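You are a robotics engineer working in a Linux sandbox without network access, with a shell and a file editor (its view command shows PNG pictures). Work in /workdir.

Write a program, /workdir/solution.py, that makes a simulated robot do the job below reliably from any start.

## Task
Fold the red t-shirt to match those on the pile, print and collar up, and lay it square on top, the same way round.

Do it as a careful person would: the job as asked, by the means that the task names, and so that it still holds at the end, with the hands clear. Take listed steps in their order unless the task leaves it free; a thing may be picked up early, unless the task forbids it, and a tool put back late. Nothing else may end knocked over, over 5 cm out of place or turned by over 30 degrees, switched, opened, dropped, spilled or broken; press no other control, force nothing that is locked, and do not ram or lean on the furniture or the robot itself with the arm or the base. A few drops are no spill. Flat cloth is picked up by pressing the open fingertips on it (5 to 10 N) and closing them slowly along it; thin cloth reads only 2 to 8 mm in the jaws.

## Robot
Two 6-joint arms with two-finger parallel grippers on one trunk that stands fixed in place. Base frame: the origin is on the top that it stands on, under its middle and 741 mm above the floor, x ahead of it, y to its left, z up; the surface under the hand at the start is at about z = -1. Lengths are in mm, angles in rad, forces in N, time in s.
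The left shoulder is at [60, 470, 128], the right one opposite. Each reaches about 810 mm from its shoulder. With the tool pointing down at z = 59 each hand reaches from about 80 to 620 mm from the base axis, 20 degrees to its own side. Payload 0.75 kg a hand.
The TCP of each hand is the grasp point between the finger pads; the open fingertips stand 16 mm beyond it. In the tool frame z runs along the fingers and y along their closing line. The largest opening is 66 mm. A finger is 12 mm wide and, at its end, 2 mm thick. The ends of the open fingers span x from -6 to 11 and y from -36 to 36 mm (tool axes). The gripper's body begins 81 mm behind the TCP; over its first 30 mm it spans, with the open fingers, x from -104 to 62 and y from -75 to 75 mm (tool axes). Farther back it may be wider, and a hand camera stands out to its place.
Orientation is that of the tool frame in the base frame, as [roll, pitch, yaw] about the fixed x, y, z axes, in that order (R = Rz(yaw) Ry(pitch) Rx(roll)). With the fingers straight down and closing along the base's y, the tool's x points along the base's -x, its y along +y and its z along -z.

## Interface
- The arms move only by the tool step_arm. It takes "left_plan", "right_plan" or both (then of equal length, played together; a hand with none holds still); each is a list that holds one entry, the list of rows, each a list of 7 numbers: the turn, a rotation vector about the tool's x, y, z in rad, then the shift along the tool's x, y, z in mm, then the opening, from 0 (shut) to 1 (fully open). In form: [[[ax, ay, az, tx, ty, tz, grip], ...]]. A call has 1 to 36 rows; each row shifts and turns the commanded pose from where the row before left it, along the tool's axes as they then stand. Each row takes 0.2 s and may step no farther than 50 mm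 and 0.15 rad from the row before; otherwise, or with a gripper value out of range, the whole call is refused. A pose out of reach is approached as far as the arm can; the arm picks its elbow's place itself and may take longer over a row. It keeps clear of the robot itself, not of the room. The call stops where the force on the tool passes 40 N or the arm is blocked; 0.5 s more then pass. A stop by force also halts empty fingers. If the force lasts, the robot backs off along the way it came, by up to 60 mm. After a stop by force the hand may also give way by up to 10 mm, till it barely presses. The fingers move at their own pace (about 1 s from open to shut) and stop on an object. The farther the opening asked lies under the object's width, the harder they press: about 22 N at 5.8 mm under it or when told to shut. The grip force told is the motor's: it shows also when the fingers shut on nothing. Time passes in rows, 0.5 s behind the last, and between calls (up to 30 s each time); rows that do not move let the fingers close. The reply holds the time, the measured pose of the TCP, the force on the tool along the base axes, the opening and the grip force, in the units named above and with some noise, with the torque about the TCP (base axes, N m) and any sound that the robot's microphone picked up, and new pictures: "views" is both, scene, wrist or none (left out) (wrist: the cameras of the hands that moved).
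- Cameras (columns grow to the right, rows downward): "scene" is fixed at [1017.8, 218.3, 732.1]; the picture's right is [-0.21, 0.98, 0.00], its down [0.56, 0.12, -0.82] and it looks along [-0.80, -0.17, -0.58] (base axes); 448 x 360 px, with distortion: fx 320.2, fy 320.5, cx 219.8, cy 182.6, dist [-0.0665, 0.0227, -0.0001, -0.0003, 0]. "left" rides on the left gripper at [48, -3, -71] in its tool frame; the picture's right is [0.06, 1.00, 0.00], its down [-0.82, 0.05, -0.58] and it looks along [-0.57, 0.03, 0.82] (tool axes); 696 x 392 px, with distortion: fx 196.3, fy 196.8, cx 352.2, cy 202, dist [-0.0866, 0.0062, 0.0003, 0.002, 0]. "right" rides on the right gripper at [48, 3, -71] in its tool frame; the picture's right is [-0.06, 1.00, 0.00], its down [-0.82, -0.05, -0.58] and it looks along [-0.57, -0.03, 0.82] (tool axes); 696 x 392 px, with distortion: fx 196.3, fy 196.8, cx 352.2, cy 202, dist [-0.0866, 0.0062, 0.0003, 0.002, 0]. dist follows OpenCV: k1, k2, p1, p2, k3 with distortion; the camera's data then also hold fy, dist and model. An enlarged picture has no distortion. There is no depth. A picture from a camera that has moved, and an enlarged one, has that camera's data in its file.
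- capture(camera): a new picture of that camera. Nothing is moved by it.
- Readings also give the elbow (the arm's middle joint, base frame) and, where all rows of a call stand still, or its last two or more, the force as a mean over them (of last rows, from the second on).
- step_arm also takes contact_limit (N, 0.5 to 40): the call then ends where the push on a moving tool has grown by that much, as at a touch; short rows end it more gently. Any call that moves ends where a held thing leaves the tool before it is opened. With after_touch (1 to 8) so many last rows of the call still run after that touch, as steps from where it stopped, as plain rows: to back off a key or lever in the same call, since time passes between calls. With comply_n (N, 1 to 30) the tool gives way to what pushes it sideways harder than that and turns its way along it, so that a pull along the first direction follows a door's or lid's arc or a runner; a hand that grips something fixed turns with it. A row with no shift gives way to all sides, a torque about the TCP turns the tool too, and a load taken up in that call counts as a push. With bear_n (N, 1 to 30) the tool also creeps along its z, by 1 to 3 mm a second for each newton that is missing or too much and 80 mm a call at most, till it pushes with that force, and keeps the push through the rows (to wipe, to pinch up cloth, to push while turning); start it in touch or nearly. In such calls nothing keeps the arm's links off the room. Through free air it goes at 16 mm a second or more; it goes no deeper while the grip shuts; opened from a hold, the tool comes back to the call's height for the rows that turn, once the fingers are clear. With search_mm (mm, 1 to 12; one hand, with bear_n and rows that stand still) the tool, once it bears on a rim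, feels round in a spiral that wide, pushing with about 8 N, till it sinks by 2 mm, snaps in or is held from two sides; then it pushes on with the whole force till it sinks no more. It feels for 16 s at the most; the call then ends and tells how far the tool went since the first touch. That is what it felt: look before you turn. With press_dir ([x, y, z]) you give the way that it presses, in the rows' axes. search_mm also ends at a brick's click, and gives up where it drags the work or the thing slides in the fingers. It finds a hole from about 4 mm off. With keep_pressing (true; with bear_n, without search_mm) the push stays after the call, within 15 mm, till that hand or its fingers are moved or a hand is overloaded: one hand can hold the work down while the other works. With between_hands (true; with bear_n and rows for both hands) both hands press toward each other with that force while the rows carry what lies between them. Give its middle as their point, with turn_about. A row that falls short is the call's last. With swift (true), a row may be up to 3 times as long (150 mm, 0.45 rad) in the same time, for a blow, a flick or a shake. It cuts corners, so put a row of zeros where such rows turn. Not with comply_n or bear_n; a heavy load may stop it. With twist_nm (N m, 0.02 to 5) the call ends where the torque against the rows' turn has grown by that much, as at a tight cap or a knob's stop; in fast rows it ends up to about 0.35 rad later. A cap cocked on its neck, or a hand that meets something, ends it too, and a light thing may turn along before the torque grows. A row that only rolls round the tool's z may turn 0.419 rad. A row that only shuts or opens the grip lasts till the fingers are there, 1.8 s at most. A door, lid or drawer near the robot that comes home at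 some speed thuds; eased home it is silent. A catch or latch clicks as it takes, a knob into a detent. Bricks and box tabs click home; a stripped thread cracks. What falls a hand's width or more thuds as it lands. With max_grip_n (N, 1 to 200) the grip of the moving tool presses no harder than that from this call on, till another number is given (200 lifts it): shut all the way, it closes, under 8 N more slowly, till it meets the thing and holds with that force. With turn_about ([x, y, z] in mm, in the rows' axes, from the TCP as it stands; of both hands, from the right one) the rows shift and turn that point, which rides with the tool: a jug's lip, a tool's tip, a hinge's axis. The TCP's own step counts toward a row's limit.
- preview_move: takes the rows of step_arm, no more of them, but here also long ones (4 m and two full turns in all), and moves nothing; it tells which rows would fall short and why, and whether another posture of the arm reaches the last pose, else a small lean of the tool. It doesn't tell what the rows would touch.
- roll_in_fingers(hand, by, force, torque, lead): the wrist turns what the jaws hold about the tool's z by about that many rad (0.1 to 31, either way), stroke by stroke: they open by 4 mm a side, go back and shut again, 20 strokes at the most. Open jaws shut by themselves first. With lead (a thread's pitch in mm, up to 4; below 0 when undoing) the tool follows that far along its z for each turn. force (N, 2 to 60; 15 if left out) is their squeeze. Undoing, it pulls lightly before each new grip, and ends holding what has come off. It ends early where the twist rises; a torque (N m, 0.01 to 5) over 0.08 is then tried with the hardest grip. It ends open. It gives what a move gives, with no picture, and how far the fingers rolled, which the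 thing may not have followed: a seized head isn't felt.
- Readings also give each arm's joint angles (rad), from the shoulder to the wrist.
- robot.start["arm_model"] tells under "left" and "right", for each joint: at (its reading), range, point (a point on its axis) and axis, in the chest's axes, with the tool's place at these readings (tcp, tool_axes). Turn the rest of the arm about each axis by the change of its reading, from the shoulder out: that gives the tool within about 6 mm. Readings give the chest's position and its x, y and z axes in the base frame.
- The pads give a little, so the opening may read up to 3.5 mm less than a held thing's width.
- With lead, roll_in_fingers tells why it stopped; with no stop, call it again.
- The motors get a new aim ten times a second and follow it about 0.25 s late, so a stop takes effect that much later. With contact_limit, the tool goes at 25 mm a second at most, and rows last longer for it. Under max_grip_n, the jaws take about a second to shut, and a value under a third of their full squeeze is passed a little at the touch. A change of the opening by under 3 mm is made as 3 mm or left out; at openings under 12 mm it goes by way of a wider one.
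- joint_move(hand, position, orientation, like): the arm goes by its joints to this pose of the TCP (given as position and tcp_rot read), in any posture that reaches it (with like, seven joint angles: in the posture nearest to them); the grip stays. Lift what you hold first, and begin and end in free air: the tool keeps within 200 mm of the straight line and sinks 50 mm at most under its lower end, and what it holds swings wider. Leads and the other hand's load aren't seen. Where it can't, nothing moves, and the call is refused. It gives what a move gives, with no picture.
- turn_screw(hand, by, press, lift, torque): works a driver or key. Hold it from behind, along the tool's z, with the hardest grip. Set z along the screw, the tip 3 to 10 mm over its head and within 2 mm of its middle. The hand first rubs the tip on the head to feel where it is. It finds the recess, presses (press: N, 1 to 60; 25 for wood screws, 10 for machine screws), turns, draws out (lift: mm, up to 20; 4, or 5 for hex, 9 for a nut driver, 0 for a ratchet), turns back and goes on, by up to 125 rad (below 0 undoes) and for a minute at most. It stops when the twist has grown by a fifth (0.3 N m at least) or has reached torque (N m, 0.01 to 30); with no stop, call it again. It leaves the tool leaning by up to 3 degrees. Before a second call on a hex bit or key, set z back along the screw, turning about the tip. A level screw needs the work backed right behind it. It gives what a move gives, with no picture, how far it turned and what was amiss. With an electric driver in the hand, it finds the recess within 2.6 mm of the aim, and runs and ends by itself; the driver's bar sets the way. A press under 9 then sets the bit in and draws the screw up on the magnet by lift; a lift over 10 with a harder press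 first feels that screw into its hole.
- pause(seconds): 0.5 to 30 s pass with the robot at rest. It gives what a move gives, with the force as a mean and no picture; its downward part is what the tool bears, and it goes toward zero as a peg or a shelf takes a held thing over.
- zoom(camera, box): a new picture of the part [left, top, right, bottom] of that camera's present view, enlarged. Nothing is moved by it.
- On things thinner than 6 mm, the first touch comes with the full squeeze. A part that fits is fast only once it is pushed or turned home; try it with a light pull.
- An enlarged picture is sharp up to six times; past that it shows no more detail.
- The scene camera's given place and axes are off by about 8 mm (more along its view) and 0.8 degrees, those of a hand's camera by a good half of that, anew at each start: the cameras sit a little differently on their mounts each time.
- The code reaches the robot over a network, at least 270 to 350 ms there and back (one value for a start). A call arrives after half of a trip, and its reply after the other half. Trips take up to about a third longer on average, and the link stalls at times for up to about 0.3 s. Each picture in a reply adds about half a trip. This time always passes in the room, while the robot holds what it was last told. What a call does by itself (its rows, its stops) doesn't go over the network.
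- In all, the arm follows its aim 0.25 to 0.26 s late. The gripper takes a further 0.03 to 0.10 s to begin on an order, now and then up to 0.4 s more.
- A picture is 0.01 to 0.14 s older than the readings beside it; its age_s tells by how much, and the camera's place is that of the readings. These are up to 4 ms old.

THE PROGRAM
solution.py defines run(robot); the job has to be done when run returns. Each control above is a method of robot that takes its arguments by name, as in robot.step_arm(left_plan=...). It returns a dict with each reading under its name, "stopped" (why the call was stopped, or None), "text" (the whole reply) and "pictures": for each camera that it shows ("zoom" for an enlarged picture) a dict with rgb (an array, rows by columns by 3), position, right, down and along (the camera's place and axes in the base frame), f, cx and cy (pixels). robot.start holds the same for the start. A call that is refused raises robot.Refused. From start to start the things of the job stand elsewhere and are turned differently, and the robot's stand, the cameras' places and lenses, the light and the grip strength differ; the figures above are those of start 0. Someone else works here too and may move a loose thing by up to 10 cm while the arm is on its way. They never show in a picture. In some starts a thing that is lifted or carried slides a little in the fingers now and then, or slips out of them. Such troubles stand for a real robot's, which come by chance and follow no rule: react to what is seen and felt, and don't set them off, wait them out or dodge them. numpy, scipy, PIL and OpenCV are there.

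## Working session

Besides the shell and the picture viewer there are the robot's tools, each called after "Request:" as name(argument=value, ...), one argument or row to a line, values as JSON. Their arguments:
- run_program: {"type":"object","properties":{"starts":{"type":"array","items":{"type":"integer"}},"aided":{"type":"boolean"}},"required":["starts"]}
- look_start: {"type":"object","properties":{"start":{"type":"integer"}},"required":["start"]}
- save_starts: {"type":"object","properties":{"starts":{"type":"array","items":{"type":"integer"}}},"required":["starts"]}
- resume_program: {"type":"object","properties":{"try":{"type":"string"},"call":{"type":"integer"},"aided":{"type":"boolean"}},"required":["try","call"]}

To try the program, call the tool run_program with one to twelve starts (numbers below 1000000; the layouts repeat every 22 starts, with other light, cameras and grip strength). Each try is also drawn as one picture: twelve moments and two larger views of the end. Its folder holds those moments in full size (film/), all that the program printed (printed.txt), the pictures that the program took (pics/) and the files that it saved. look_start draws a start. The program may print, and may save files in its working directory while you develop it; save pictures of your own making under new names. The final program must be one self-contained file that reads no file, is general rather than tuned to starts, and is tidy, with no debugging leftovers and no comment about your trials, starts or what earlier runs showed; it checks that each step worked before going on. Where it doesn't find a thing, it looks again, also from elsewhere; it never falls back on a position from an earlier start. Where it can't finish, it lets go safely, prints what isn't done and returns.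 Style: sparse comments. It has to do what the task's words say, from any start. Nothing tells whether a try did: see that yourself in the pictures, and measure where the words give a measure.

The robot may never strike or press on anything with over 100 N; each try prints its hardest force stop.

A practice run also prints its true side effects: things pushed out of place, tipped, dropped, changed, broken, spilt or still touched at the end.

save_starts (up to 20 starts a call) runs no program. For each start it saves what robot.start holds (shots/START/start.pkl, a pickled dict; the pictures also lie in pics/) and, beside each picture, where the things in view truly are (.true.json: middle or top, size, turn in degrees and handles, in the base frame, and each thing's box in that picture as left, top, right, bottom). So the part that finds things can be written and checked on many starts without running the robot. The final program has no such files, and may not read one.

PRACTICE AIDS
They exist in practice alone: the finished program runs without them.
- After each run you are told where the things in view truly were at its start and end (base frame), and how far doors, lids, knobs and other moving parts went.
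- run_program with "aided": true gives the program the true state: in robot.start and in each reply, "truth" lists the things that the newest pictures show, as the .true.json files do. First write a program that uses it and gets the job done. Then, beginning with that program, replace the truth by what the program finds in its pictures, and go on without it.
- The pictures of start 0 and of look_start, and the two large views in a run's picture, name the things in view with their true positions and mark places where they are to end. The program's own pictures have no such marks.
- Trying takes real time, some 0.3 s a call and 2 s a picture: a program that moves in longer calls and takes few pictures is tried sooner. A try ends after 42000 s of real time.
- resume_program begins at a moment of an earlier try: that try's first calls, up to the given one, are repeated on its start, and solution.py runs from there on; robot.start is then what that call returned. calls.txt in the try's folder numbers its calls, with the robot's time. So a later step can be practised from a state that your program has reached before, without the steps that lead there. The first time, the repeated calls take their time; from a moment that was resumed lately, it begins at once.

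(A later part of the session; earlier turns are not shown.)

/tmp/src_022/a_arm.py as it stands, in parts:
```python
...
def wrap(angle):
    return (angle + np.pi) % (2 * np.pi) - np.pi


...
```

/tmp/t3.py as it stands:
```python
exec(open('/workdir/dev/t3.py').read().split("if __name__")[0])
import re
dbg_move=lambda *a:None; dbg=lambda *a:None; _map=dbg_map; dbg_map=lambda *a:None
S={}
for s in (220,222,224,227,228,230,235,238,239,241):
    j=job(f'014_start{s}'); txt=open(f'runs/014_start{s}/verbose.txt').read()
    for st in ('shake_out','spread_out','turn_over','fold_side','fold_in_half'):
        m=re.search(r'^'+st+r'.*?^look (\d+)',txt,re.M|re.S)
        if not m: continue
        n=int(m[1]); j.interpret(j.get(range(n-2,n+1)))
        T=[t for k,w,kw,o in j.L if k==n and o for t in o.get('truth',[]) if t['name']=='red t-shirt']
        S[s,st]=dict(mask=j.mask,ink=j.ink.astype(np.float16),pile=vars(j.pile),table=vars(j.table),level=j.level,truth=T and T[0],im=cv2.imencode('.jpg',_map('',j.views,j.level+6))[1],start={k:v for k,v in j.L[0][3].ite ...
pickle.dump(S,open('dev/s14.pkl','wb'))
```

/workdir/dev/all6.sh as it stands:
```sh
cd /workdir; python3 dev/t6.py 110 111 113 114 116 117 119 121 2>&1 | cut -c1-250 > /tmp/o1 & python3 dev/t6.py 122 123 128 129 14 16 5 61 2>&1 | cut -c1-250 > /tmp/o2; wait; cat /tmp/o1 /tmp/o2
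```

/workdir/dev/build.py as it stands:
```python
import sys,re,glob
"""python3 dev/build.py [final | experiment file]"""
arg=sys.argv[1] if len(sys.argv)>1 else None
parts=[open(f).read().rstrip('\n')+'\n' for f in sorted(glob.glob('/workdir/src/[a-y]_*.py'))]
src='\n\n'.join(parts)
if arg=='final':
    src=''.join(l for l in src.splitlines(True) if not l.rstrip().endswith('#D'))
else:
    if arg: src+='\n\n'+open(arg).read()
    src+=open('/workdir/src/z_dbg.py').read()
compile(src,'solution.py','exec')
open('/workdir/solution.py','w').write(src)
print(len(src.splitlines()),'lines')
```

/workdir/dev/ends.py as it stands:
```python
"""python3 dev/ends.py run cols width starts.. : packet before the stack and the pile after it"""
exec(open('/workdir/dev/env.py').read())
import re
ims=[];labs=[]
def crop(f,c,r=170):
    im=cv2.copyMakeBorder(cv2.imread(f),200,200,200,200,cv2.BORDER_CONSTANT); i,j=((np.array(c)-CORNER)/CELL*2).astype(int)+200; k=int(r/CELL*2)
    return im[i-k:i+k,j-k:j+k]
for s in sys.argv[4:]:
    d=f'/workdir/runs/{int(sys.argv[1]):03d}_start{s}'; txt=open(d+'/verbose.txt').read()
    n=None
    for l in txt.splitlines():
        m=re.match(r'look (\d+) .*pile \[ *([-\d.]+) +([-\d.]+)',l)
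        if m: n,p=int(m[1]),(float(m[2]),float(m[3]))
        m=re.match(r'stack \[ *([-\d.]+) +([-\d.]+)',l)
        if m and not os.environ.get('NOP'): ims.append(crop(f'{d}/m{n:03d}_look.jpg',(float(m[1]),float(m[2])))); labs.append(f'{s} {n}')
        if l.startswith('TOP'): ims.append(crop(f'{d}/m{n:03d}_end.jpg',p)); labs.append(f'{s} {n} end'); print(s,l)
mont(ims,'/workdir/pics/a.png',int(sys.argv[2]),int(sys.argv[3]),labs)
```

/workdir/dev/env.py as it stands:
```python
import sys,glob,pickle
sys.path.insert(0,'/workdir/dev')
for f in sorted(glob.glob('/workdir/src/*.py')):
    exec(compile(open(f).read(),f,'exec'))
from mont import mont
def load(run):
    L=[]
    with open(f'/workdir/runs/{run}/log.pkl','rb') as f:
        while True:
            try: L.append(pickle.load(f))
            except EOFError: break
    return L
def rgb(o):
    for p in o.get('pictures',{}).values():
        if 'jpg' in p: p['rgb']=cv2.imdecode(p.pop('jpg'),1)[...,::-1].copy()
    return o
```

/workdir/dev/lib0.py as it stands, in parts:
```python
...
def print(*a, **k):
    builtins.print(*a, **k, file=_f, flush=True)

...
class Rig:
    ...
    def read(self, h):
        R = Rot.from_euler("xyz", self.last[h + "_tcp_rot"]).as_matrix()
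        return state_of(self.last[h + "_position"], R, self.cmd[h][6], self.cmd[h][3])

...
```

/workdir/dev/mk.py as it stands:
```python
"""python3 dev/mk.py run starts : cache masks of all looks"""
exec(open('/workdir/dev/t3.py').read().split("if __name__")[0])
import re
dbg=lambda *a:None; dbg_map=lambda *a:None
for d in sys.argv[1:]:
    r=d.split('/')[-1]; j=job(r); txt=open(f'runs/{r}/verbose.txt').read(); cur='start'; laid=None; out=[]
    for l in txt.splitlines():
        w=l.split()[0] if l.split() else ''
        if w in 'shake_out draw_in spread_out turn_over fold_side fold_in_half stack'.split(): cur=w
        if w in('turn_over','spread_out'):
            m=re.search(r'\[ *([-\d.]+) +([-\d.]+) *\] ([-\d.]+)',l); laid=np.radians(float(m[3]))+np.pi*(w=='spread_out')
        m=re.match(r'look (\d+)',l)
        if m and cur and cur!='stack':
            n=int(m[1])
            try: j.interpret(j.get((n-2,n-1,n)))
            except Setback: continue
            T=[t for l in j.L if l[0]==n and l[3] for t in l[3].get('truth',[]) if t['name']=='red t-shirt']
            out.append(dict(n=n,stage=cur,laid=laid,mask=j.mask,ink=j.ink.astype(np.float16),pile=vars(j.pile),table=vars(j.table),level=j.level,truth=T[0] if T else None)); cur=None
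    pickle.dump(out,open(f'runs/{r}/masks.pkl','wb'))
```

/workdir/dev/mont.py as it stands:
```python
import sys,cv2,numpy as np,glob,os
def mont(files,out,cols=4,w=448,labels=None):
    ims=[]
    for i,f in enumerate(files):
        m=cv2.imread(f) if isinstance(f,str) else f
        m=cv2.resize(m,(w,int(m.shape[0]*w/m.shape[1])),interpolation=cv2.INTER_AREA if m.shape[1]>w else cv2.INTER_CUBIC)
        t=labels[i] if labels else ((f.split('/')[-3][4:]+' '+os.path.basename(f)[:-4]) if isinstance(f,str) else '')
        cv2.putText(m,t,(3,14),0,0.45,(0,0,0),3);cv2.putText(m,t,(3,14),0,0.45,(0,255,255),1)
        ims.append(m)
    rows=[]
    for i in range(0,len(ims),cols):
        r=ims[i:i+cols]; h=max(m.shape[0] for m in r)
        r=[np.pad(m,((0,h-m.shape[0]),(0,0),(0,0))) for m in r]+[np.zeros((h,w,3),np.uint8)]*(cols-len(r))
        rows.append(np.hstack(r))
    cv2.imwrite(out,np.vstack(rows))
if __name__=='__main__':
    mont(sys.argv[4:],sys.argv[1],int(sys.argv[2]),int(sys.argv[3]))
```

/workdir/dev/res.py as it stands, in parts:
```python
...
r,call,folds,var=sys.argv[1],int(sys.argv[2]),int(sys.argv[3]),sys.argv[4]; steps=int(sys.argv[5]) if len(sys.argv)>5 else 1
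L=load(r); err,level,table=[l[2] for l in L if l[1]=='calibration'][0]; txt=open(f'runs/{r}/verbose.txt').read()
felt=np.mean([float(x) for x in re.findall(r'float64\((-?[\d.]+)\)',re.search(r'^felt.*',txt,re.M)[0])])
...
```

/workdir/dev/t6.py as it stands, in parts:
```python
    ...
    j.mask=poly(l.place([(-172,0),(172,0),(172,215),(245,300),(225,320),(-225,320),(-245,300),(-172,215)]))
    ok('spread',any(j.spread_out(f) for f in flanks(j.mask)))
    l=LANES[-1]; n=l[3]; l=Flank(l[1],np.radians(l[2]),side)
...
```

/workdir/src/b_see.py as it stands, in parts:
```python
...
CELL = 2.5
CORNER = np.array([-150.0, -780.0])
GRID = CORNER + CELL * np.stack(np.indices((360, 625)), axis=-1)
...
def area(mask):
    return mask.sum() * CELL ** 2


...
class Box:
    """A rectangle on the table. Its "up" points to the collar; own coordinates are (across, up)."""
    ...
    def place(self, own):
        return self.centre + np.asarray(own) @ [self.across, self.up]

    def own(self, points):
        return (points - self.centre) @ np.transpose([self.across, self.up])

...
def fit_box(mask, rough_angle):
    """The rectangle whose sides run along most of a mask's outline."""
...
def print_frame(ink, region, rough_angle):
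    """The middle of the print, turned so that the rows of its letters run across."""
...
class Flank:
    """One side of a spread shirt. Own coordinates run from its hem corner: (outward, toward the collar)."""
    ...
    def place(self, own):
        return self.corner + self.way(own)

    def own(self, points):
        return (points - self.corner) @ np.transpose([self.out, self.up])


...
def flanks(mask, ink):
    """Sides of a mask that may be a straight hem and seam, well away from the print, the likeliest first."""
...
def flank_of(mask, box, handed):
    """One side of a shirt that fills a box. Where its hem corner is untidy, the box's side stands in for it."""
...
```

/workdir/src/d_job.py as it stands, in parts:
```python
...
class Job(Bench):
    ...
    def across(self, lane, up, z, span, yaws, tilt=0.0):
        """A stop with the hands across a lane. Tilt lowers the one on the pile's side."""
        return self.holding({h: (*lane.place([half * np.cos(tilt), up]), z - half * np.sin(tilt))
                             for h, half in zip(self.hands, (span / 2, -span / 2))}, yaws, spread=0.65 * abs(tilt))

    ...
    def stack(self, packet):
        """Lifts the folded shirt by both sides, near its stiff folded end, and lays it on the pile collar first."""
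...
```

```bash
cd /workdir && sed -i 's/flanks(j.mask))/flanks(j.mask,j.mask\&False))/' dev/t6.py && python3 - <<'E'
exec(open('/workdir/dev/env.py').read())
for m in pickle.load(open('runs/021_start1126/masks.pkl','rb')):
    M=m['mask']; F=flanks(M,(m['ink']>.4)&M)
    if F: x=F[0]; print(m['n'],m['stage'],x.sure,round(x.doubt),np.degrees(x.angle).round(),m['laid'] and np.degrees(m['laid']).round(),x.own(np.array(m['truth']['own_corners'])[:,:2]).round().tolist())
E
sh dev/all6.sh
```

```text
36 shake_out False 32 -122.0 None [[-232.0, 283.0], [-119.0, 11.0], [-197.0, 7.0], [9.0, 444.0]]
56 turn_over True 5 -178.0 102.0 [[-349.0, -10.0], [-18.0, -1.0], [60.0, 273.0], [-416.0, 362.0]]
66 turn_over True 6 10.0 102.0 [[-11.0, 70.0], [-342.0, 78.0], [-420.0, 333.0], [76.0, 311.0]]
76 turn_over True 4 188.0 102.0 [[-2.0, -12.0], [-349.0, -6.0], [-411.0, 376.0], [47.0, 351.0]]
##### 110 [289. 250.] ([202, -60], -25, 3) ([142, -82], -10, 390, 9) ([240, -412], 102, 50, 55) 280 626 shake spread turnUP turnDOWN again side unstrip half unpack stack off [289. 250.] 169 1 0 262.7 14
##### 111 [ 267. -225.] ([202, 38], 25, 1) ([135, 68], 10, 390, 8) ([240, 412], -102, 49, 55) 305 601 push SHAKE-FAILS spread turnUP turnDOWN again side unstrip half unpack stack off push [ 288. -280.] 16 12 12 253.3 16
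##### 113 [394. 347.] ([202, -8], -25, 0) ([142, -45], -15, 390, 8) ([248, -412], 102, 44, 55) 305 602 shake spread turnUP turnDOWN again side unstrip half unpack push stack off push [385. 231.] -210 1 2 290.5 15
##### 114 [318. 112.] ([158, -68], -10, 7) ([142, -52], -15, 330, 5) ([240, -412], 102, 50, 55) 305 601 push shake spread turnUP turnDOWN again side unstrip half unpack stack off push [304. 262.] 180 19 1 282.1 14
##### 116 [192. 261.] ([172, -90], 0, 11) ([142, -75], -15, 330, 5) ([240, -412], 102, 50, 55) 305 601 shake spread turnUP turnDOWN again side unstrip half unpack stack off [192. 261.] -153 38 0 260.2 17
##### 117 [355. 222.] ([195, -45], -25, 2) ([135, -68], -10, 390, 8) ([240, -412], 102, 48, 55) 305 601 push shake spread turnUP turnDOWN again side unstrip half unpack push stack off push [291. 256.] -193 1 25 287.6 16
##### 119 [ 212. -262.] ([240, 45], 25, 2) ([135, 68], 10, 390, 8) ([240, 412], -102, 50, 55) 305 601 shake spread turnUP turnDOWN again side unstrip half unpack stack OFF-FAILS [ 212. -262.] -15 15 0 234.8 12
##### 121 [322. 454.] ([202, -8], -25, 0) ([142, -45], -15, 390, 8) ([240, -412], 102, 50, 55) 305 601 shake spread turnUP turnDOWN again side unstrip half unpack push stack off push [292. 262.] 162 0 2 286.9 17
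##### 122 [352. 446.] ([202, -8], -25, 0) ([142, -45], -15, 390, 8) ([240, -412], 102, 54, 55) 305 601 shake spread turnUP turnDOWN again side unstrip half unpack push stack off push [298. 259.] 170 1 2 284.9 22
##### 123 [ 199. -198.] ([202, 68], 25, 3) ([142, 82], 10, 390, 9) ([240, 412], -102, 48, 55) 275 631 push shake spread turnUP turnDOWN again side unstrip half unpack stack off push [ 307. -247.] 2 0 2 280.0 15
##### 128 [295. 276.] ([188, -75], -20, 4) ([135, -75], -10, 390, 9) ([240, -412], 102, 50, 55) 305 601 shake spread turnUP turnDOWN again side unstrip half unpack push stack off [297. 246.] -171 14 32 275.2 14
##### 129 [276. 197.] ([158, -75], -10, 7) ([142, -68], -15, 330, 5) ([240, -412], 102, 49, 55) 285 621 push shake spread turnUP turnDOWN again side unstrip half unpack stack off push [274. 257.] -169 13 1 277.9 14
##### 14 [225. 198.] ([142, -75], -5, 10) ([128, -52], -10, 330, 7) ([225, -412], 102, 66, 55) 300 603 push shake spread turnUP turnDOWN again side unstrip half unpack push stack off push [291. 267.] 160 2 6 295.4 17
##### 16 [351. 289.] ([188, -38], -20, 2) ([135, -68], -10, 390, 8) ([240, -412], 102, 50, 55) 305 601 shake spread turnUP turnDOWN again side unstrip half unpack push stack off [338. 262.] 154 9 29 274.8 14
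##### 5 [261. 221.] ([158, -75], -15, 8) ([150, -82], -15, 330, 5) ([240, -412], 102, 50, 55) 280 626 push shake spread turnUP turnDOWN again side unstrip half unpack stack off push [303. 237.] -180 0 1 279.9 14
##### 61 [334. 327.] ([172, -15], -15, 3) ([135, -68], -10, 360, 7) ([225, -405], 98, 54, 55) 295 602 shake spread turnUP turnDOWN again side unstrip half unpack push stack off push [309. 257.] 167 2 1 280.1 15
```

```bash
cd /workdir && printf "VARS = {}\nVAR['limit'] = 3600\n" > dev/e5.py && python3 dev/build.py dev/e5.py && rm -rf /tmp/src_024 && cp -r src /tmp/src_024
```

```text
1737 lines
```

Request:
run_program(
  starts=[770,772,775,778,779,780,783,784,785,786,787,789],
  aided=true,
)

```text
start 770: the program ran to its end; ended at 347 s after 87 calls; force stops 0; side effects: none; picture: runs/024_start770/film.png
truly, at the start (base frame, mm): red t-shirt middle [428.0, -251.0, 27.0], its own corners (two of the hem, then the upper outer ends) [[504.0, -277.0, -1.0], [441.0, -223.0, 2.0], [446.0, -166.0, -1.0], [477.0, -344.0, -1.0]], the middle of its top edge [331.0, -220.0, 7.0], 18% lying open; folded red t-shirt middle [290.0, 248.0, 29.0], turned 80.0 degrees; folded red t-shirt middle [281.0, 252.0, 8.0], turned 77.0 degrees
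truly, at the end (base frame, mm): red t-shirt middle [296.0, 240.0, 52.0], its own corners (two of the hem, then the upper outer ends) [[217.0, 215.0, 56.0], [246.0, 320.0, 46.0], [237.0, 240.0, 51.0], [282.0, 157.0, 57.0]], the middle of its top edge [163.0, 243.0, 35.0], 31% lying open; folded red t-shirt middle [290.0, 248.0, 29.0], turned 80.0 degrees; folded red t-shirt middle [281.0, 252.0, 8.0], turned 77.0 degrees
shake spread turn side in_half stack 346.1
The shirt lies folded on the pile.
real 3286 s

start 772: the program ran to its end; ended at 389 s after 100 calls; force stops 0; side effects: none; picture: runs/024_start772/film.png
truly, at the start (base frame, mm): red t-shirt middle [293.0, -13.0, 26.0], its own corners (two of the hem, then the upper outer ends) [[359.0, -59.0, -2.0], [313.0, 10.0, 1.0], [334.0, 63.0, -2.0], [314.0, -116.0, -2.0]], the middle of its top edge [208.0, 44.0, 6.0], 18% lying open
truly, at the end (base frame, mm): red t-shirt middle [391.0, 436.0, 51.0], its own corners (two of the hem, then the upper outer ends) [[324.0, 382.0, 45.0], [330.0, 482.0, 53.0], [329.0, 429.0, 48.0], [369.0, 389.0, 60.0]], the middle of its top edge [266.0, 401.0, 40.0], 31% lying open; folded red t-shirt middle [380.0, 441.0, 28.0], turned 99.0 degrees; folded red t-shirt middle [367.0, 437.0, 7.0], turned 97.0 degrees
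shake spread turn side in_half shove stack shove 387.9
The shirt lies folded on the pile.
real 3210 s

start 775: the program ran to its end; ended at 393 s after 102 calls; force stops 0; side effects: none; picture: runs/024_start775/film.png
truly, at the start (base frame, mm): red t-shirt middle [278.0, -218.0, 25.0], its own corners (two of the hem, then the upper outer ends) [[357.0, -202.0, -3.0], [275.0, -187.0, 0.0], [251.0, -136.0, -3.0], [367.0, -273.0, -3.0]], the middle of its top edge [178.0, -240.0, 5.0], 18% lying open; folded red t-shirt middle [262.0, 222.0, 27.0], turned 97.0 degrees; folded red t-shirt middle [250.0, 214.0, 6.0], turned 95.0 degrees
truly, at the end (base frame, mm): red t-shirt middle [268.0, 232.0, 52.0], its own corners (two of the hem, then the upper outer ends) [[195.0, 171.0, 46.0], [197.0, 282.0, 54.0], [224.0, 208.0, 63.0], [261.0, 207.0, 46.0]], the middle of its top edge [152.0, 195.0, 36.0], 28% lying open; folded red t-shirt middle [265.0, 236.0, 27.0], turned 97.0 degrees; folded red t-shirt middle [254.0, 227.0, 6.0], turned 95.0 degrees
shove shake spread turn side in_half stack shove 392.3
The shirt lies folded on the pile.
real 3111 s

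start 778: the program ran to its end; ended at 406 s after 100 calls; force stops 0; side effects: none; picture: runs/024_start778/film.png
truly, at the start (base frame, mm): red t-shirt middle [250.0, -8.0, 28.0], its own corners (two of the hem, then the upper outer ends) [[327.0, -29.0, 0.0], [261.0, 21.0, 3.0], [263.0, 78.0, -1.0], [304.0, -98.0, -1.0]], the middle of its top edge [151.0, 18.0, 8.0], 18% lying open; folded red t-shirt middle [367.0, 366.0, 30.0], turned 66.0 degrees; folded red t-shirt middle [357.0, 366.0, 9.0], turned 64.0 degrees
truly, at the end (base frame, mm): red t-shirt middle [373.0, 358.0, 53.0], its own corners (two of the hem, then the upper outer ends) [[295.0, 356.0, 44.0], [349.0, 444.0, 51.0], [323.0, 389.0, 44.0], [316.0, 268.0, 63.0]], the middle of its top edge [242.0, 404.0, 32.0], 31% lying open; folded red t-shirt middle [364.0, 368.0, 30.0], turned 65.0 degrees; folded red t-shirt middle [357.0, 371.0, 9.0], turned 63.0 degrees
shake spread turn side in_half shove stack shove 405.6
The shirt lies folded on the pile.
real 3277 s

start 779: the program ran to its end; ended at 379 s after 92 calls; force stops 0; side effects: none; picture: runs/024_start779/film.png
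truly, at the start (base frame, mm): red t-shirt middle [117.0, 153.0, 23.0], its own corners (two of the hem, then the upper outer ends) [[39.0, 171.0, -6.0], [107.0, 124.0, -3.0], [108.0, 67.0, -6.0], [59.0, 241.0, -6.0]], the middle of its top edge [217.0, 132.0, 2.0], 18% lying open; folded red t-shirt middle [219.0, -259.0, 24.0], turned -104.0 degrees; folded red t-shirt middle [229.0, -260.0, 3.0], turned -106.0 degrees
truly, at the end (base frame, mm): red t-shirt middle [203.0, -262.0, 50.0], its own corners (two of the hem, then the upper outer ends) [[286.0, -232.0, 39.0], [251.0, -331.0, 41.0], [189.0, -292.0, 45.0], [249.0, -228.0, 54.0]], the middle of its top edge [321.0, -318.0, 36.0], 29% lying open; folded red t-shirt middle [219.0, -259.0, 24.0], turned -104.0 degrees; folded red t-shirt middle [229.0, -260.0, 3.0], turned -106.0 degrees
shake spread turn turn side in_half stack 378.2
The shirt lies folded on the pile.
real 3421 s

start 780: the program ran to its end; ended at 372 s after 97 calls; force stops 1, the hardest at 40 N; side effects: none; picture: runs/024_start780/film.png
truly, at the start (base frame, mm): red t-shirt middle [341.0, 15.0, 26.0], its own corners (two of the hem, then the upper outer ends) [[421.0, 6.0, -3.0], [348.0, 45.0, 0.0], [341.0, 102.0, -3.0], [409.0, -65.0, -3.0]], the middle of its top edge [240.0, 25.0, 5.0], 17% lying open; folded red t-shirt middle [311.0, 380.0, 27.0], turned 103.0 degrees; folded red t-shirt middle [301.0, 367.0, 6.0], turned 100.0 degrees
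truly, at the end (base frame, mm): red t-shirt middle [329.0, 365.0, 51.0], its own corners (two of the hem, then the upper outer ends) [[249.0, 319.0, 51.0], [257.0, 427.0, 49.0], [287.0, 364.0, 51.0], [331.0, 288.0, 53.0]], the middle of its top edge [205.0, 345.0, 32.0], 30% lying open; folded red t-shirt middle [327.0, 371.0, 27.0], turned 96.0 degrees; folded red t-shirt middle [313.0, 372.0, 6.0], turned 96.0 degrees
Setback: a move ended early: stopped in row 17 (left hand): the force on the tool passed its limit at 40 N (the readings are from after the stop); the commanded pose is now the measured one.
shake spread turn side in_half shove! stack shove 371.6
The shirt lies folded on the pile.
real 3217 s

start 783: the program ran to its end; ended at 539 s after 137 calls; force stops 0; side effects: none; picture: runs/024_start783/film.png
truly, at the start (base frame, mm): red t-shirt middle [127.0, 137.0, 30.0], its own corners (two of the hem, then the upper outer ends) [[53.0, 168.0, 1.0], [112.0, 110.0, 4.0], [104.0, 54.0, 1.0], [84.0, 233.0, 1.0]], the middle of its top edge [222.0, 99.0, 9.0], 18% lying open; folded red t-shirt middle [155.0, -247.0, 31.0], turned -125.0 degrees; folded red t-shirt middle [165.0, -245.0, 10.0], turned -127.0 degrees
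truly, at the end (base frame, mm): red t-shirt middle [158.0, -249.0, 57.0], its own corners (two of the hem, then the upper outer ends) [[229.0, -249.0, 44.0], [203.0, -322.0, 47.0], [97.0, -290.0, 55.0], [216.0, -208.0, 62.0]], the middle of its top edge [254.0, -346.0, 43.0], 28% lying open; folded red t-shirt middle [177.0, -255.0, 31.0], turned -122.0 degrees; folded red t-shirt middle [179.0, -253.0, 10.0], turned -126.0 degrees
shove shake spread turn turn side in_half shove stack shove shove shove 538.2
The shirt lies folded on the pile.
real 3730 s

start 784: the program ran to its end; ended at 467 s after 125 calls; force stops 0; side effects: none; picture: runs/024_start784/film.png
truly, at the start (base frame, mm): red t-shirt middle [228.0, -171.0, 27.0], its own corners (two of the hem, then the upper outer ends) [[307.0, -158.0, -1.0], [227.0, -140.0, 2.0], [205.0, -87.0, -2.0], [314.0, -230.0, -2.0]], the middle of its top edge [127.0, -188.0, 7.0], 18% lying open; folded red t-shirt middle [230.0, 196.0, 29.0], turned 60.0 degrees; folded red t-shirt middle [220.0, 193.0, 8.0], turned 57.0 degrees
truly, at the end (base frame, mm): red t-shirt middle [418.0, -155.0, 17.0], its own corners (two of the hem, then the upper outer ends) [[418.0, -238.0, 43.0], [464.0, -115.0, 29.0], [450.0, -179.0, 16.0], [391.0, -180.0, 16.0]], the middle of its top edge [415.0, -164.0, 18.0], 21% lying open; folded red t-shirt middle [235.0, 192.0, 29.0], turned 64.0 degrees; folded red t-shirt middle [226.0, 197.0, 8.0], turned 62.0 degrees
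shove shake spread turn side in_half shove stack shake shove 466.1
Not done: the shirt does not lie folded on the pile.
real 3676 s

start 785: the program ran to its end; ended at 387 s after 101 calls; force stops 0; side effects: none; picture: runs/024_start785/film.png
truly, at the start (base frame, mm): red t-shirt middle [323.0, -111.0, 26.0], its own corners (two of the hem, then the upper outer ends) [[402.0, -128.0, -2.0], [333.0, -82.0, 1.0], [332.0, -25.0, -3.0], [383.0, -198.0, -3.0]], the middle of its top edge [223.0, -91.0, 5.0], 18% lying open
truly, at the end (base frame, mm): red t-shirt middle [409.0, 456.0, 50.0], its own corners (two of the hem, then the upper outer ends) [[328.0, 418.0, 53.0], [365.0, 545.0, 55.0], [355.0, 469.0, 54.0], [382.0, 431.0, 52.0]], the middle of its top edge [278.0, 478.0, 33.0], 32% lying open; folded red t-shirt middle [400.0, 454.0, 27.0], turned 81.0 degrees; folded red t-shirt middle [395.0, 469.0, 6.0], turned 80.0 degrees
shake spread turn side in_half shove stack shove 386.2
The shirt lies folded on the pile.
real 3174 s

start 786: the program ran to its end; ended at 383 s after 103 calls; force stops 0; side effects: none; picture: runs/024_start786/film.png
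truly, at the start (base frame, mm): red t-shirt middle [402.0, -169.0, 28.0], its own corners (two of the hem, then the upper outer ends) [[480.0, -190.0, -1.0], [413.0, -141.0, 2.0], [414.0, -84.0, -1.0], [458.0, -259.0, -1.0]], the middle of its top edge [303.0, -145.0, 7.0], 17% lying open; folded red t-shirt middle [349.0, 290.0, 29.0], turned 67.0 degrees; folded red t-shirt middle [339.0, 287.0, 8.0], turned 64.0 degrees
truly, at the end (base frame, mm): red t-shirt middle [360.0, 267.0, 53.0], its own corners (two of the hem, then the upper outer ends) [[272.0, 270.0, 52.0], [321.0, 336.0, 51.0], [320.0, 272.0, 51.0], [299.0, 191.0, 49.0]], the middle of its top edge [249.0, 324.0, 41.0], 29% lying open; folded red t-shirt middle [347.0, 282.0, 29.0], turned 62.0 degrees; folded red t-shirt middle [341.0, 283.0, 8.0], turned 60.0 degrees
shake spread turn side in_half shove stack shove 382.4
The shirt lies folded on the pile.
real 3305 s

start 787: the program ran to its end; ended at 395 s after 100 calls; force stops 0; side effects: none; picture: runs/024_start787/film.png
truly, at the start (base frame, mm): red t-shirt middle [269.0, -83.0, 28.0], its own corners (two of the hem, then the upper outer ends) [[330.0, -135.0, -1.0], [292.0, -62.0, 2.0], [317.0, -11.0, -1.0], [280.0, -187.0, -1.0]], the middle of its top edge [191.0, -18.0, 7.0], 18% lying open; folded red t-shirt middle [337.0, 330.0, 29.0], turned 67.0 degrees; folded red t-shirt middle [327.0, 330.0, 8.0], turned 64.0 degrees
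truly, at the end (base frame, mm): red t-shirt middle [348.0, 323.0, 55.0], its own corners (two of the hem, then the upper outer ends) [[267.0, 313.0, 51.0], [307.0, 391.0, 51.0], [365.0, 347.0, 44.0], [304.0, 276.0, 58.0]], the middle of its top edge [224.0, 372.0, 41.0], 30% lying open; folded red t-shirt middle [335.0, 327.0, 29.0], turned 65.0 degrees; folded red t-shirt middle [326.0, 330.0, 8.0], turned 63.0 degrees
shake spread turn side in_half shove stack shove 394.6
The shirt lies folded on the pile.
real 3261 s

start 789: the program ran to its end; ended at 400 s after 104 calls; force stops 0; side effects: none; picture: runs/024_start789/film.png
truly, at the start (base frame, mm): red t-shirt middle [260.0, -254.0, 28.0], its own corners (two of the hem, then the upper outer ends) [[336.0, -279.0, 0.0], [273.0, -226.0, 3.0], [278.0, -169.0, -1.0], [309.0, -346.0, -1.0]], the middle of its top edge [163.0, -222.0, 7.0], 18% lying open; folded red t-shirt middle [285.0, 202.0, 29.0], turned 120.0 degrees; folded red t-shirt middle [279.0, 194.0, 8.0], turned 117.0 degrees
truly, at the end (base frame, mm): red t-shirt middle [287.0, 202.0, 54.0], its own corners (two of the hem, then the upper outer ends) [[229.0, 146.0, 54.0], [204.0, 226.0, 51.0], [283.0, 207.0, 51.0], [295.0, 123.0, 55.0]], the middle of its top edge [168.0, 141.0, 31.0], 29% lying open; folded red t-shirt middle [277.0, 207.0, 29.0], turned 113.0 degrees; folded red t-shirt middle [267.0, 202.0, 8.0], turned 110.0 degrees
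shove shake spread turn side in_half stack shove 399.3
The shirt lies folded on the pile.
real 3366 s
```

```bash
cd /workdir; cat > dev/q14.py <<'E'
"""true place of the stacked shirt in the frame of the top slab (215 x 244)"""
exec(open('/workdir/dev/env.py').read())
import re
I=lambda a:str(np.round(a).astype(int).tolist()).replace(' ','')
for r in sys.argv[1:]:
    r=r.replace('runs/',''); txt=open(f'runs/{r}/verbose.txt').read(); L=load(r)
    for m in re.finditer(r'look (\d+) .*\n(TOP.*)',txt):
        T=[t for n,w,k,o in L if o and n<=int(m[1]) for t in o.get('truth',[])]
        t=[x for x in T if x['name']=='red t-shirt'][-1]; p=max([x for x in T if 'folded' in x['name']][-2:],key=lambda x:x['centre'][2])
        F=Box(p['centre'][:2],np.radians(p['yaw']+90)); C=F.own(np.array(t['corners'])[:,:2]); C=C[np.lexsort((C[:,0],C[:,1]>0))]
        print(r[9:],'L'+re.findall(r'^stack.*',txt,re.M)[0].split('] ')[1].split()[2][:3],'c',I(C),'n',I([*F.own(np.array(t['neck'][:2])),t['neck'][2]-p['centre'][2]-10.5]),'mid',I(F.own(np.array(t['centre'][:2]))),'top',round(t['top_z']-p['centre'][2]-10.5),re.sub(r'\. *',' ',m[2]).replace('  ',' '))
E
python3 dev/q14.py runs/024_*; NOP=1 python3 dev/ends.py 24 6 320 770 772 775 778 779 780 783 784 785 786 787 789 >/dev/null
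```

```text
770 L245 c [[-107,-113],[106,-122],[-125,114],[105,114]] n [-27,124,-4] mid [-7,-7] top 38 TOP [-2 -6 ] 216 230 3 0 62 0 [-11 41 ] [12 1 9 12 ]
772 L253 c [[-110,-109],[100,-124],[-120,104],[115,92]] n [-21,118,2] mid [-7,-10] top 42 TOP [-3 -6 ] 222 230 -1 0 64 0 [-8 37 ] [14 8 12 5 ]
775 L229 c [[-103,-106],[104,-114],[-109,124],[95,113]] n [-27,116,-2] mid [-5,-2] top 44 TOP [-0 2 ] 214 230 1 0 66 0 [-4 47 ] [ 6 3 -2 9 ]
778 L254 c [[-103,-119],[112,-119],[-118,112],[105,99]] n [-21,126,-8] mid [-6,-13] top 48 TOP [ 1 -4 ] 216 240 2 0 64 0 [-13 33 ] [10 8 11 6 ]
779 L241 c [[-98,-107],[102,-126],[-110,83],[109,104]] n [33,113,2] mid [7,-15] top 42 TOP [ 3 -13 ] 219 220 0 0 74 0 [10 16 ] [ 5 9 14 -12 ]
780 L240 c [[-114,-101],[94,-121],[-112,121],[114,103]] n [-13,124,-4] mid [-6,-2] top 38 TOP [-4 -1 ] 222 227 -2 0 64 0 [-13 43 ] [10 5 3 4 ]
783 L244 c [[-94,-126],[105,-121],[-107,88],[99,115]] n [36,112,2] mid [6,-21] top 42 TOP [ 1 -15 ] 209 219 3 0 72 0 [14 16 ] [ 9 2 12 -11 ]
784 L224 c [[-133,-85],[70,-114],[-119,109],[90,98]] n [-33,109,2] mid [-27,-1] top 46 TOP [-17 3 ] 230 212 -4 0 58 0 [-29 47 ] [33 -5 -5 10 ]
785 L250 c [[-107,-115],[123,-114],[-112,109],[123,98]] n [3,123,-4] mid [2,-8] top 48 TOP [ 1 -2 ] 235 234 2 0 60 0 [ 1 39 ] [13 18 6 8 ]
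786 L242 c [[-98,-127],[107,-120],[-132,93],[100,88]] n [-9,107,2] mid [-8,-17] top 44 TOP [ -7 -12 ] 219 222 3 0 64 0 [-6 26 ] [17 6 11 -8 ]
787 L254 c [[-97,-120],[112,-112],[-113,103],[103,101]] n [-6,120,2] mid [1,-14] top 48 TOP [ 3 -5 ] 217 238 5 0 62 0 [ 1 30 ] [13 12 11 4 ]
789 L244 c [[-111,-112],[88,-114],[-116,118],[87,107]] n [-19,125,-8] mid [-7,-7] top 46 TOP [-6 -8 ] 211 222 1 0 62 0 [-6 43 ] [15 -1 6 -2 ]
```

View /workdir/pics/a.png

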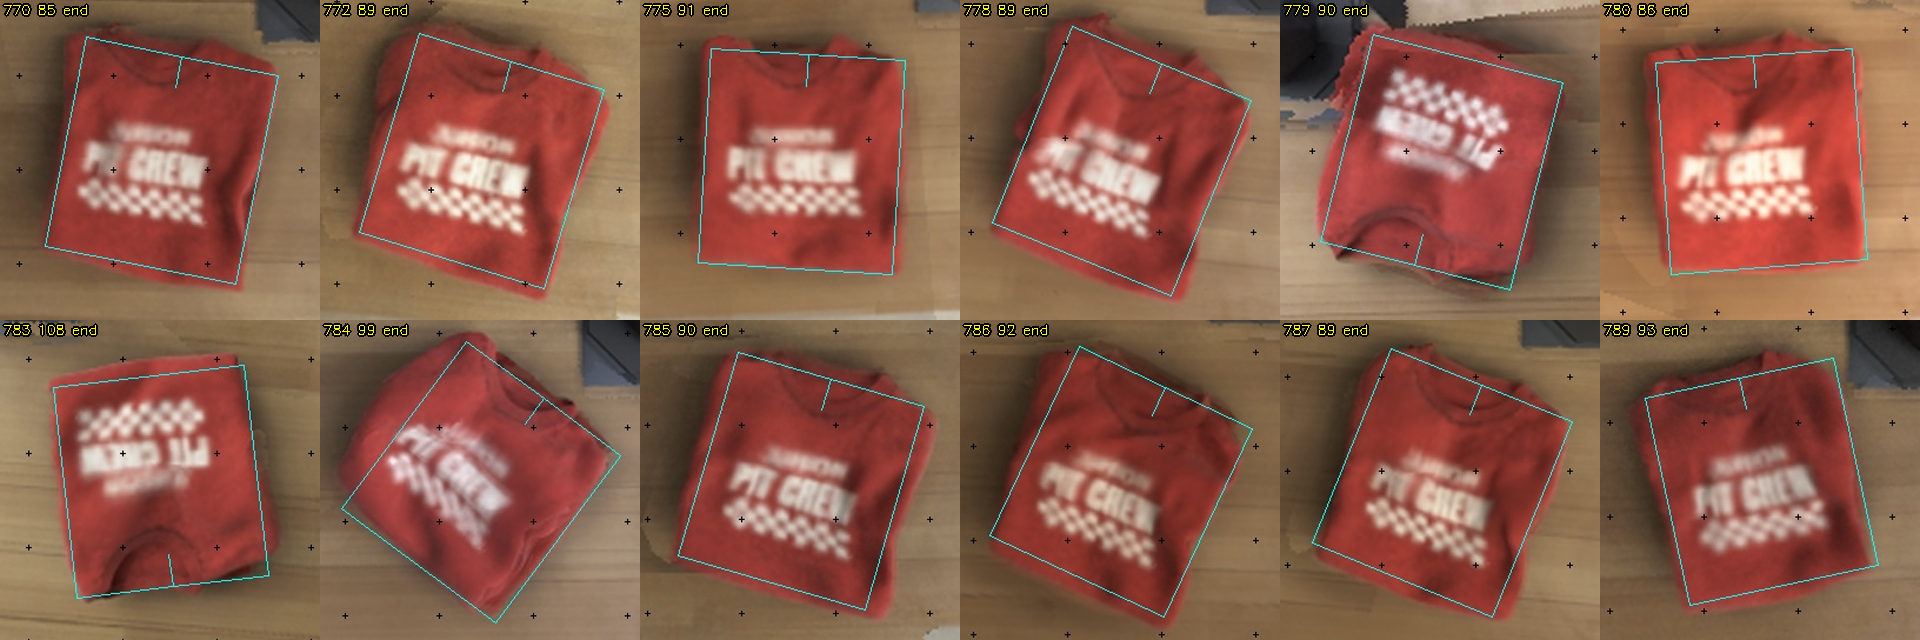

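```bash
cd /workdir && python3 dev/mk.py runs/024_start77* >/dev/null & cd /workdir && python3 dev/mk.py runs/024_start78* >/dev/null; wait; cat > dev/q15.py <<'E'
"""neck against the two creases; a>0 toward the second crease"""
exec(open('/workdir/dev/env.py').read())
I=lambda a:str(np.round(a).astype(int).tolist()).replace(' ','')
for d in sys.argv[1:]:
    out=[]; ms=pickle.load(open(d+'/masks.pkl','rb'))
    for k,m in enumerate(ms):
        M=m['mask']; st=m['stage']
        if not M.any() or not m['truth'] or m['laid'] is None: continue
        nxt=ms[k+1]['stage'] if k+1<len(ms) else ''
        b=fit_box(M,m['laid']); s=np.sign(b.across[0]); a,u=b.own(GRID[M]).T; a=a*s; N=b.own(np.array(m['truth']['neck'][:2]))*[s,1]; top=u.max()
        side=lambda r:[a[abs(u-r)<6].min()-N[0],a[abs(u-r)<6].max()-N[0]]
        if st=='turn_over' and nxt=='fold_side': out.append('one '+I([side(r)[0] for r in(top-70,top-150,top-250,u.min()+30)])+I(side(u.min()+30)[1:]))
        if st=='fold_side': out.append('strip '+I(side(top-70))+I(side(top-150))+I(side(u.min()+30)))
        if st=='fold_in_half' and ms[k-1]['stage']!=st:
            P=b.own(GRID[(m['ink']>.4)&M])[:,0]*s; out.append('packet '+I(side(top-50))+I(side(top-120))+I(side(u.min()+30))+' print'+I(np.percentile(P,[3,97]).mean()-N[0]))
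    print(d[5:8],d[14:],*out)
E
python3 dev/q15.py runs/024_* runs/021_start6[67]*
```

```text
024 770 one [-114,-114,-112,-105][173] strip [-119,88][-122,80][-117,87] packet [-123,91][-121,89][-109,93] print-9
024 772 one [-109,-107,-106,-100][164] strip [-112,97][-113,92][-109,89] packet [-121,92][-123,93][-112,91] print-16
024 775 one [-126,-123,-124,-118][162] strip [-128,74][-130,71][-126,73] packet [-124,81][-124,82][-117,78] print-20
024 778 one [-113,-106,-104,-94][188] strip [-115,92][-115,86][-110,85] packet [-124,87][-120,86][-115,83] print-3
024 779 one [-148,-137,-136,-130][155] strip [-147,73][-137,70][-130,70] packet [-142,64][-140,70][-142,66] print-25
024 780 one [-110,-109,-112,-104][176] strip [-113,88][-115,85][-107,89] packet [-115,95][-113,92][-111,82] print-4
024 783 one [-133,-124,-124,-112][155] strip [-136,67][-129,63][-123,64] packet [-138,61][-139,59][-135,65] print-25
024 784 one [-117,-117,-114,-106][164] strip [-122,84][-124,80][-113,80] packet [-115,94][-117,86][-110,77] print-22
024 785 one [-98,-101,-104,-95][184] strip [-112,107][-116,99][-112,103] packet [-113,115][-114,115][-108,103] print1
024 786 one [-99,-100,-98,-87][180] strip [-105,98][-110,92][-99,94] packet [-113,96][-115,94][-109,98] print-13
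024 787 one [-99,-96,-98,-93][186] strip [-101,99][-103,95][-96,97] packet [-119,91][-119,88][-104,90] print-12
024 789 one [-107,-105,-101,-104][176] strip [-115,84][-117,82][-107,82] packet [-131,76][-134,76][-124,79] print-30
021 660
021 661 one [-124,-112,-99,-93][173] strip [-127,75][-126,64][-126,76] packet [-130,72][-128,73][-127,72] print-23
021 663 one [-105,-105,-106,-105][176] strip [-108,93][-109,89][-107,93] packet [-115,95][-119,98][-100,69] print-18
021 664 one [-100,-101,-98,-95][170] strip [-107,99][-109,90][-108,91] packet [-106,101][-111,100][-102,95] print-10
021 666 one [-103,-99,-95,-97][180] strip [-108,95][-107,87][-104,88] packet [-106,137][-109,142][-107,103] print-20
021 667 one [-112,-109,-109,-105][178] strip [-115,90][-111,84][-110,84] packet [-120,83][-134,83][-114,82] print-11
021 671 one [-96,-99,-101,-96][185] strip [-106,108][-108,101][-103,105] packet [-103,121][-96,119][-95,113] print7
021 672 one [-99,-95,-95,-94][186] strip [-101,103][-101,98][-98,102] packet [-102,103][-103,100][-97,93] print-5
021 678 one [-104,-102,-102,-96][175] strip [-111,89][-112,83][-109,88] packet [-125,83][-124,82][-111,85] print-22
```

```bash
cd /workdir && cat > dev/q16.py <<'E'
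"""print-up shirts before the first fold: true neck in the print's frame"""
exec(open('/workdir/dev/env.py').read())
I=lambda a:str(np.round(a).astype(int).tolist()).replace(' ','')
ims=[];labs=[]
for d in sys.argv[1:]:
    ms=pickle.load(open(d+'/masks.pkl','rb'))
    for k,m in enumerate(ms[:-1]):
        M=m['mask']; n=ms[k+1]
        if n['stage']!='turn_over' or m['laid'] is None or area((m['ink']>.4)&M)<1500 or not m['truth'] or area(M)<110000: continue
        hd=-1 if m['pile']['centre'][1]>0 else 1
        f=flank_of(M,fit_box(M,m['laid']),hd); c=print_frame(m['ink'],M,f.angle); U=Flank(c.centre,c.angle,hd); N=U.own(np.array(m['truth']['neck'][:2]))
        b=fit_box(n['mask'],n['laid']); s=np.sign(b.across[0]); a,u=b.own(GRID[n['mask']]).T; a=a*s; N2=b.own(np.array(n['truth']['neck'][:2]))[0]*s
        cr=a[abs(u-u.max()+70)<6].min()-N2
        print(d[5:8],d[14:],m['stage'][:4],'neck',I(N),'crease',round(cr),'sum',round(cr-N[0]),'turn',round(np.degrees(wrap(c.angle-f.angle))*hd))
        im=cv2.imread(f"{d}/m{m['n']:03d}_look.jpg"); px=lambda p:((p-CORNER)/CELL*2)[...,::-1]
        cv2.circle(im,tuple(px(np.array(m['truth']['neck'][:2])).astype(int).tolist()),3,(255,255,255),-1); cv2.polylines(im,[px(U.place([[0,0],[0,170]])).astype(np.int32),px(U.place([[118,60],[118,150]])).astype(np.int32)],False,(255,255,0))
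        g=np.stack(np.meshgrid(np.arange(-270,270,1.5),np.arange(190,-110,-1.5)),-1); P=px(U.place(g)).astype(np.float32)
        ims.append(cv2.remap(im,P[...,0],P[...,1],cv2.INTER_LINEAR)); labs.append(f"{d[14:]} {round(cr)}")
mont(ims,'pics/a.png',5,360,labs)
E
python3 dev/q16.py runs/024_* runs/021_start66[1-9] runs/021_start1101 runs/017_start559 runs/017_start563
```

```text
024 770 spre neck [3,143] crease -114 sum -118 turn -8
024 772 spre neck [20,133] crease -109 sum -129 turn 0
024 775 spre neck [4,140] crease -126 sum -129 turn -6
024 778 spre neck [6,101] crease -113 sum -119 turn 0
024 779 turn neck [-35,178] crease -148 sum -113 turn 0
024 780 spre neck [3,136] crease -110 sum -113 turn -6
024 783 turn neck [-34,182] crease -133 sum -99 turn -1
024 784 spre neck [16,137] crease -117 sum -134 turn 0
024 785 spre neck [7,147] crease -98 sum -105 turn -1
024 786 spre neck [6,148] crease -99 sum -105 turn -7
024 787 spre neck [14,149] crease -99 sum -113 turn 1
024 789 spre neck [4,94] crease -107 sum -111 turn -3
021 661 spre neck [7,139] crease -124 sum -131 turn -5
021 663 spre neck [11,152] crease -105 sum -117 turn 2
021 664 spre neck [13,141] crease -100 sum -113 turn -7
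021 666 spre neck [16,141] crease -103 sum -118 turn -5
021 667 spre neck [9,146] crease -112 sum -120 turn -2
021 1101 turn neck [-49,144] crease -170 sum -121 turn -4
017 559 spre neck [14,133] crease -108 sum -122 turn 0
017 563 turn neck [-27,185] crease -119 sum -92 turn 0
```

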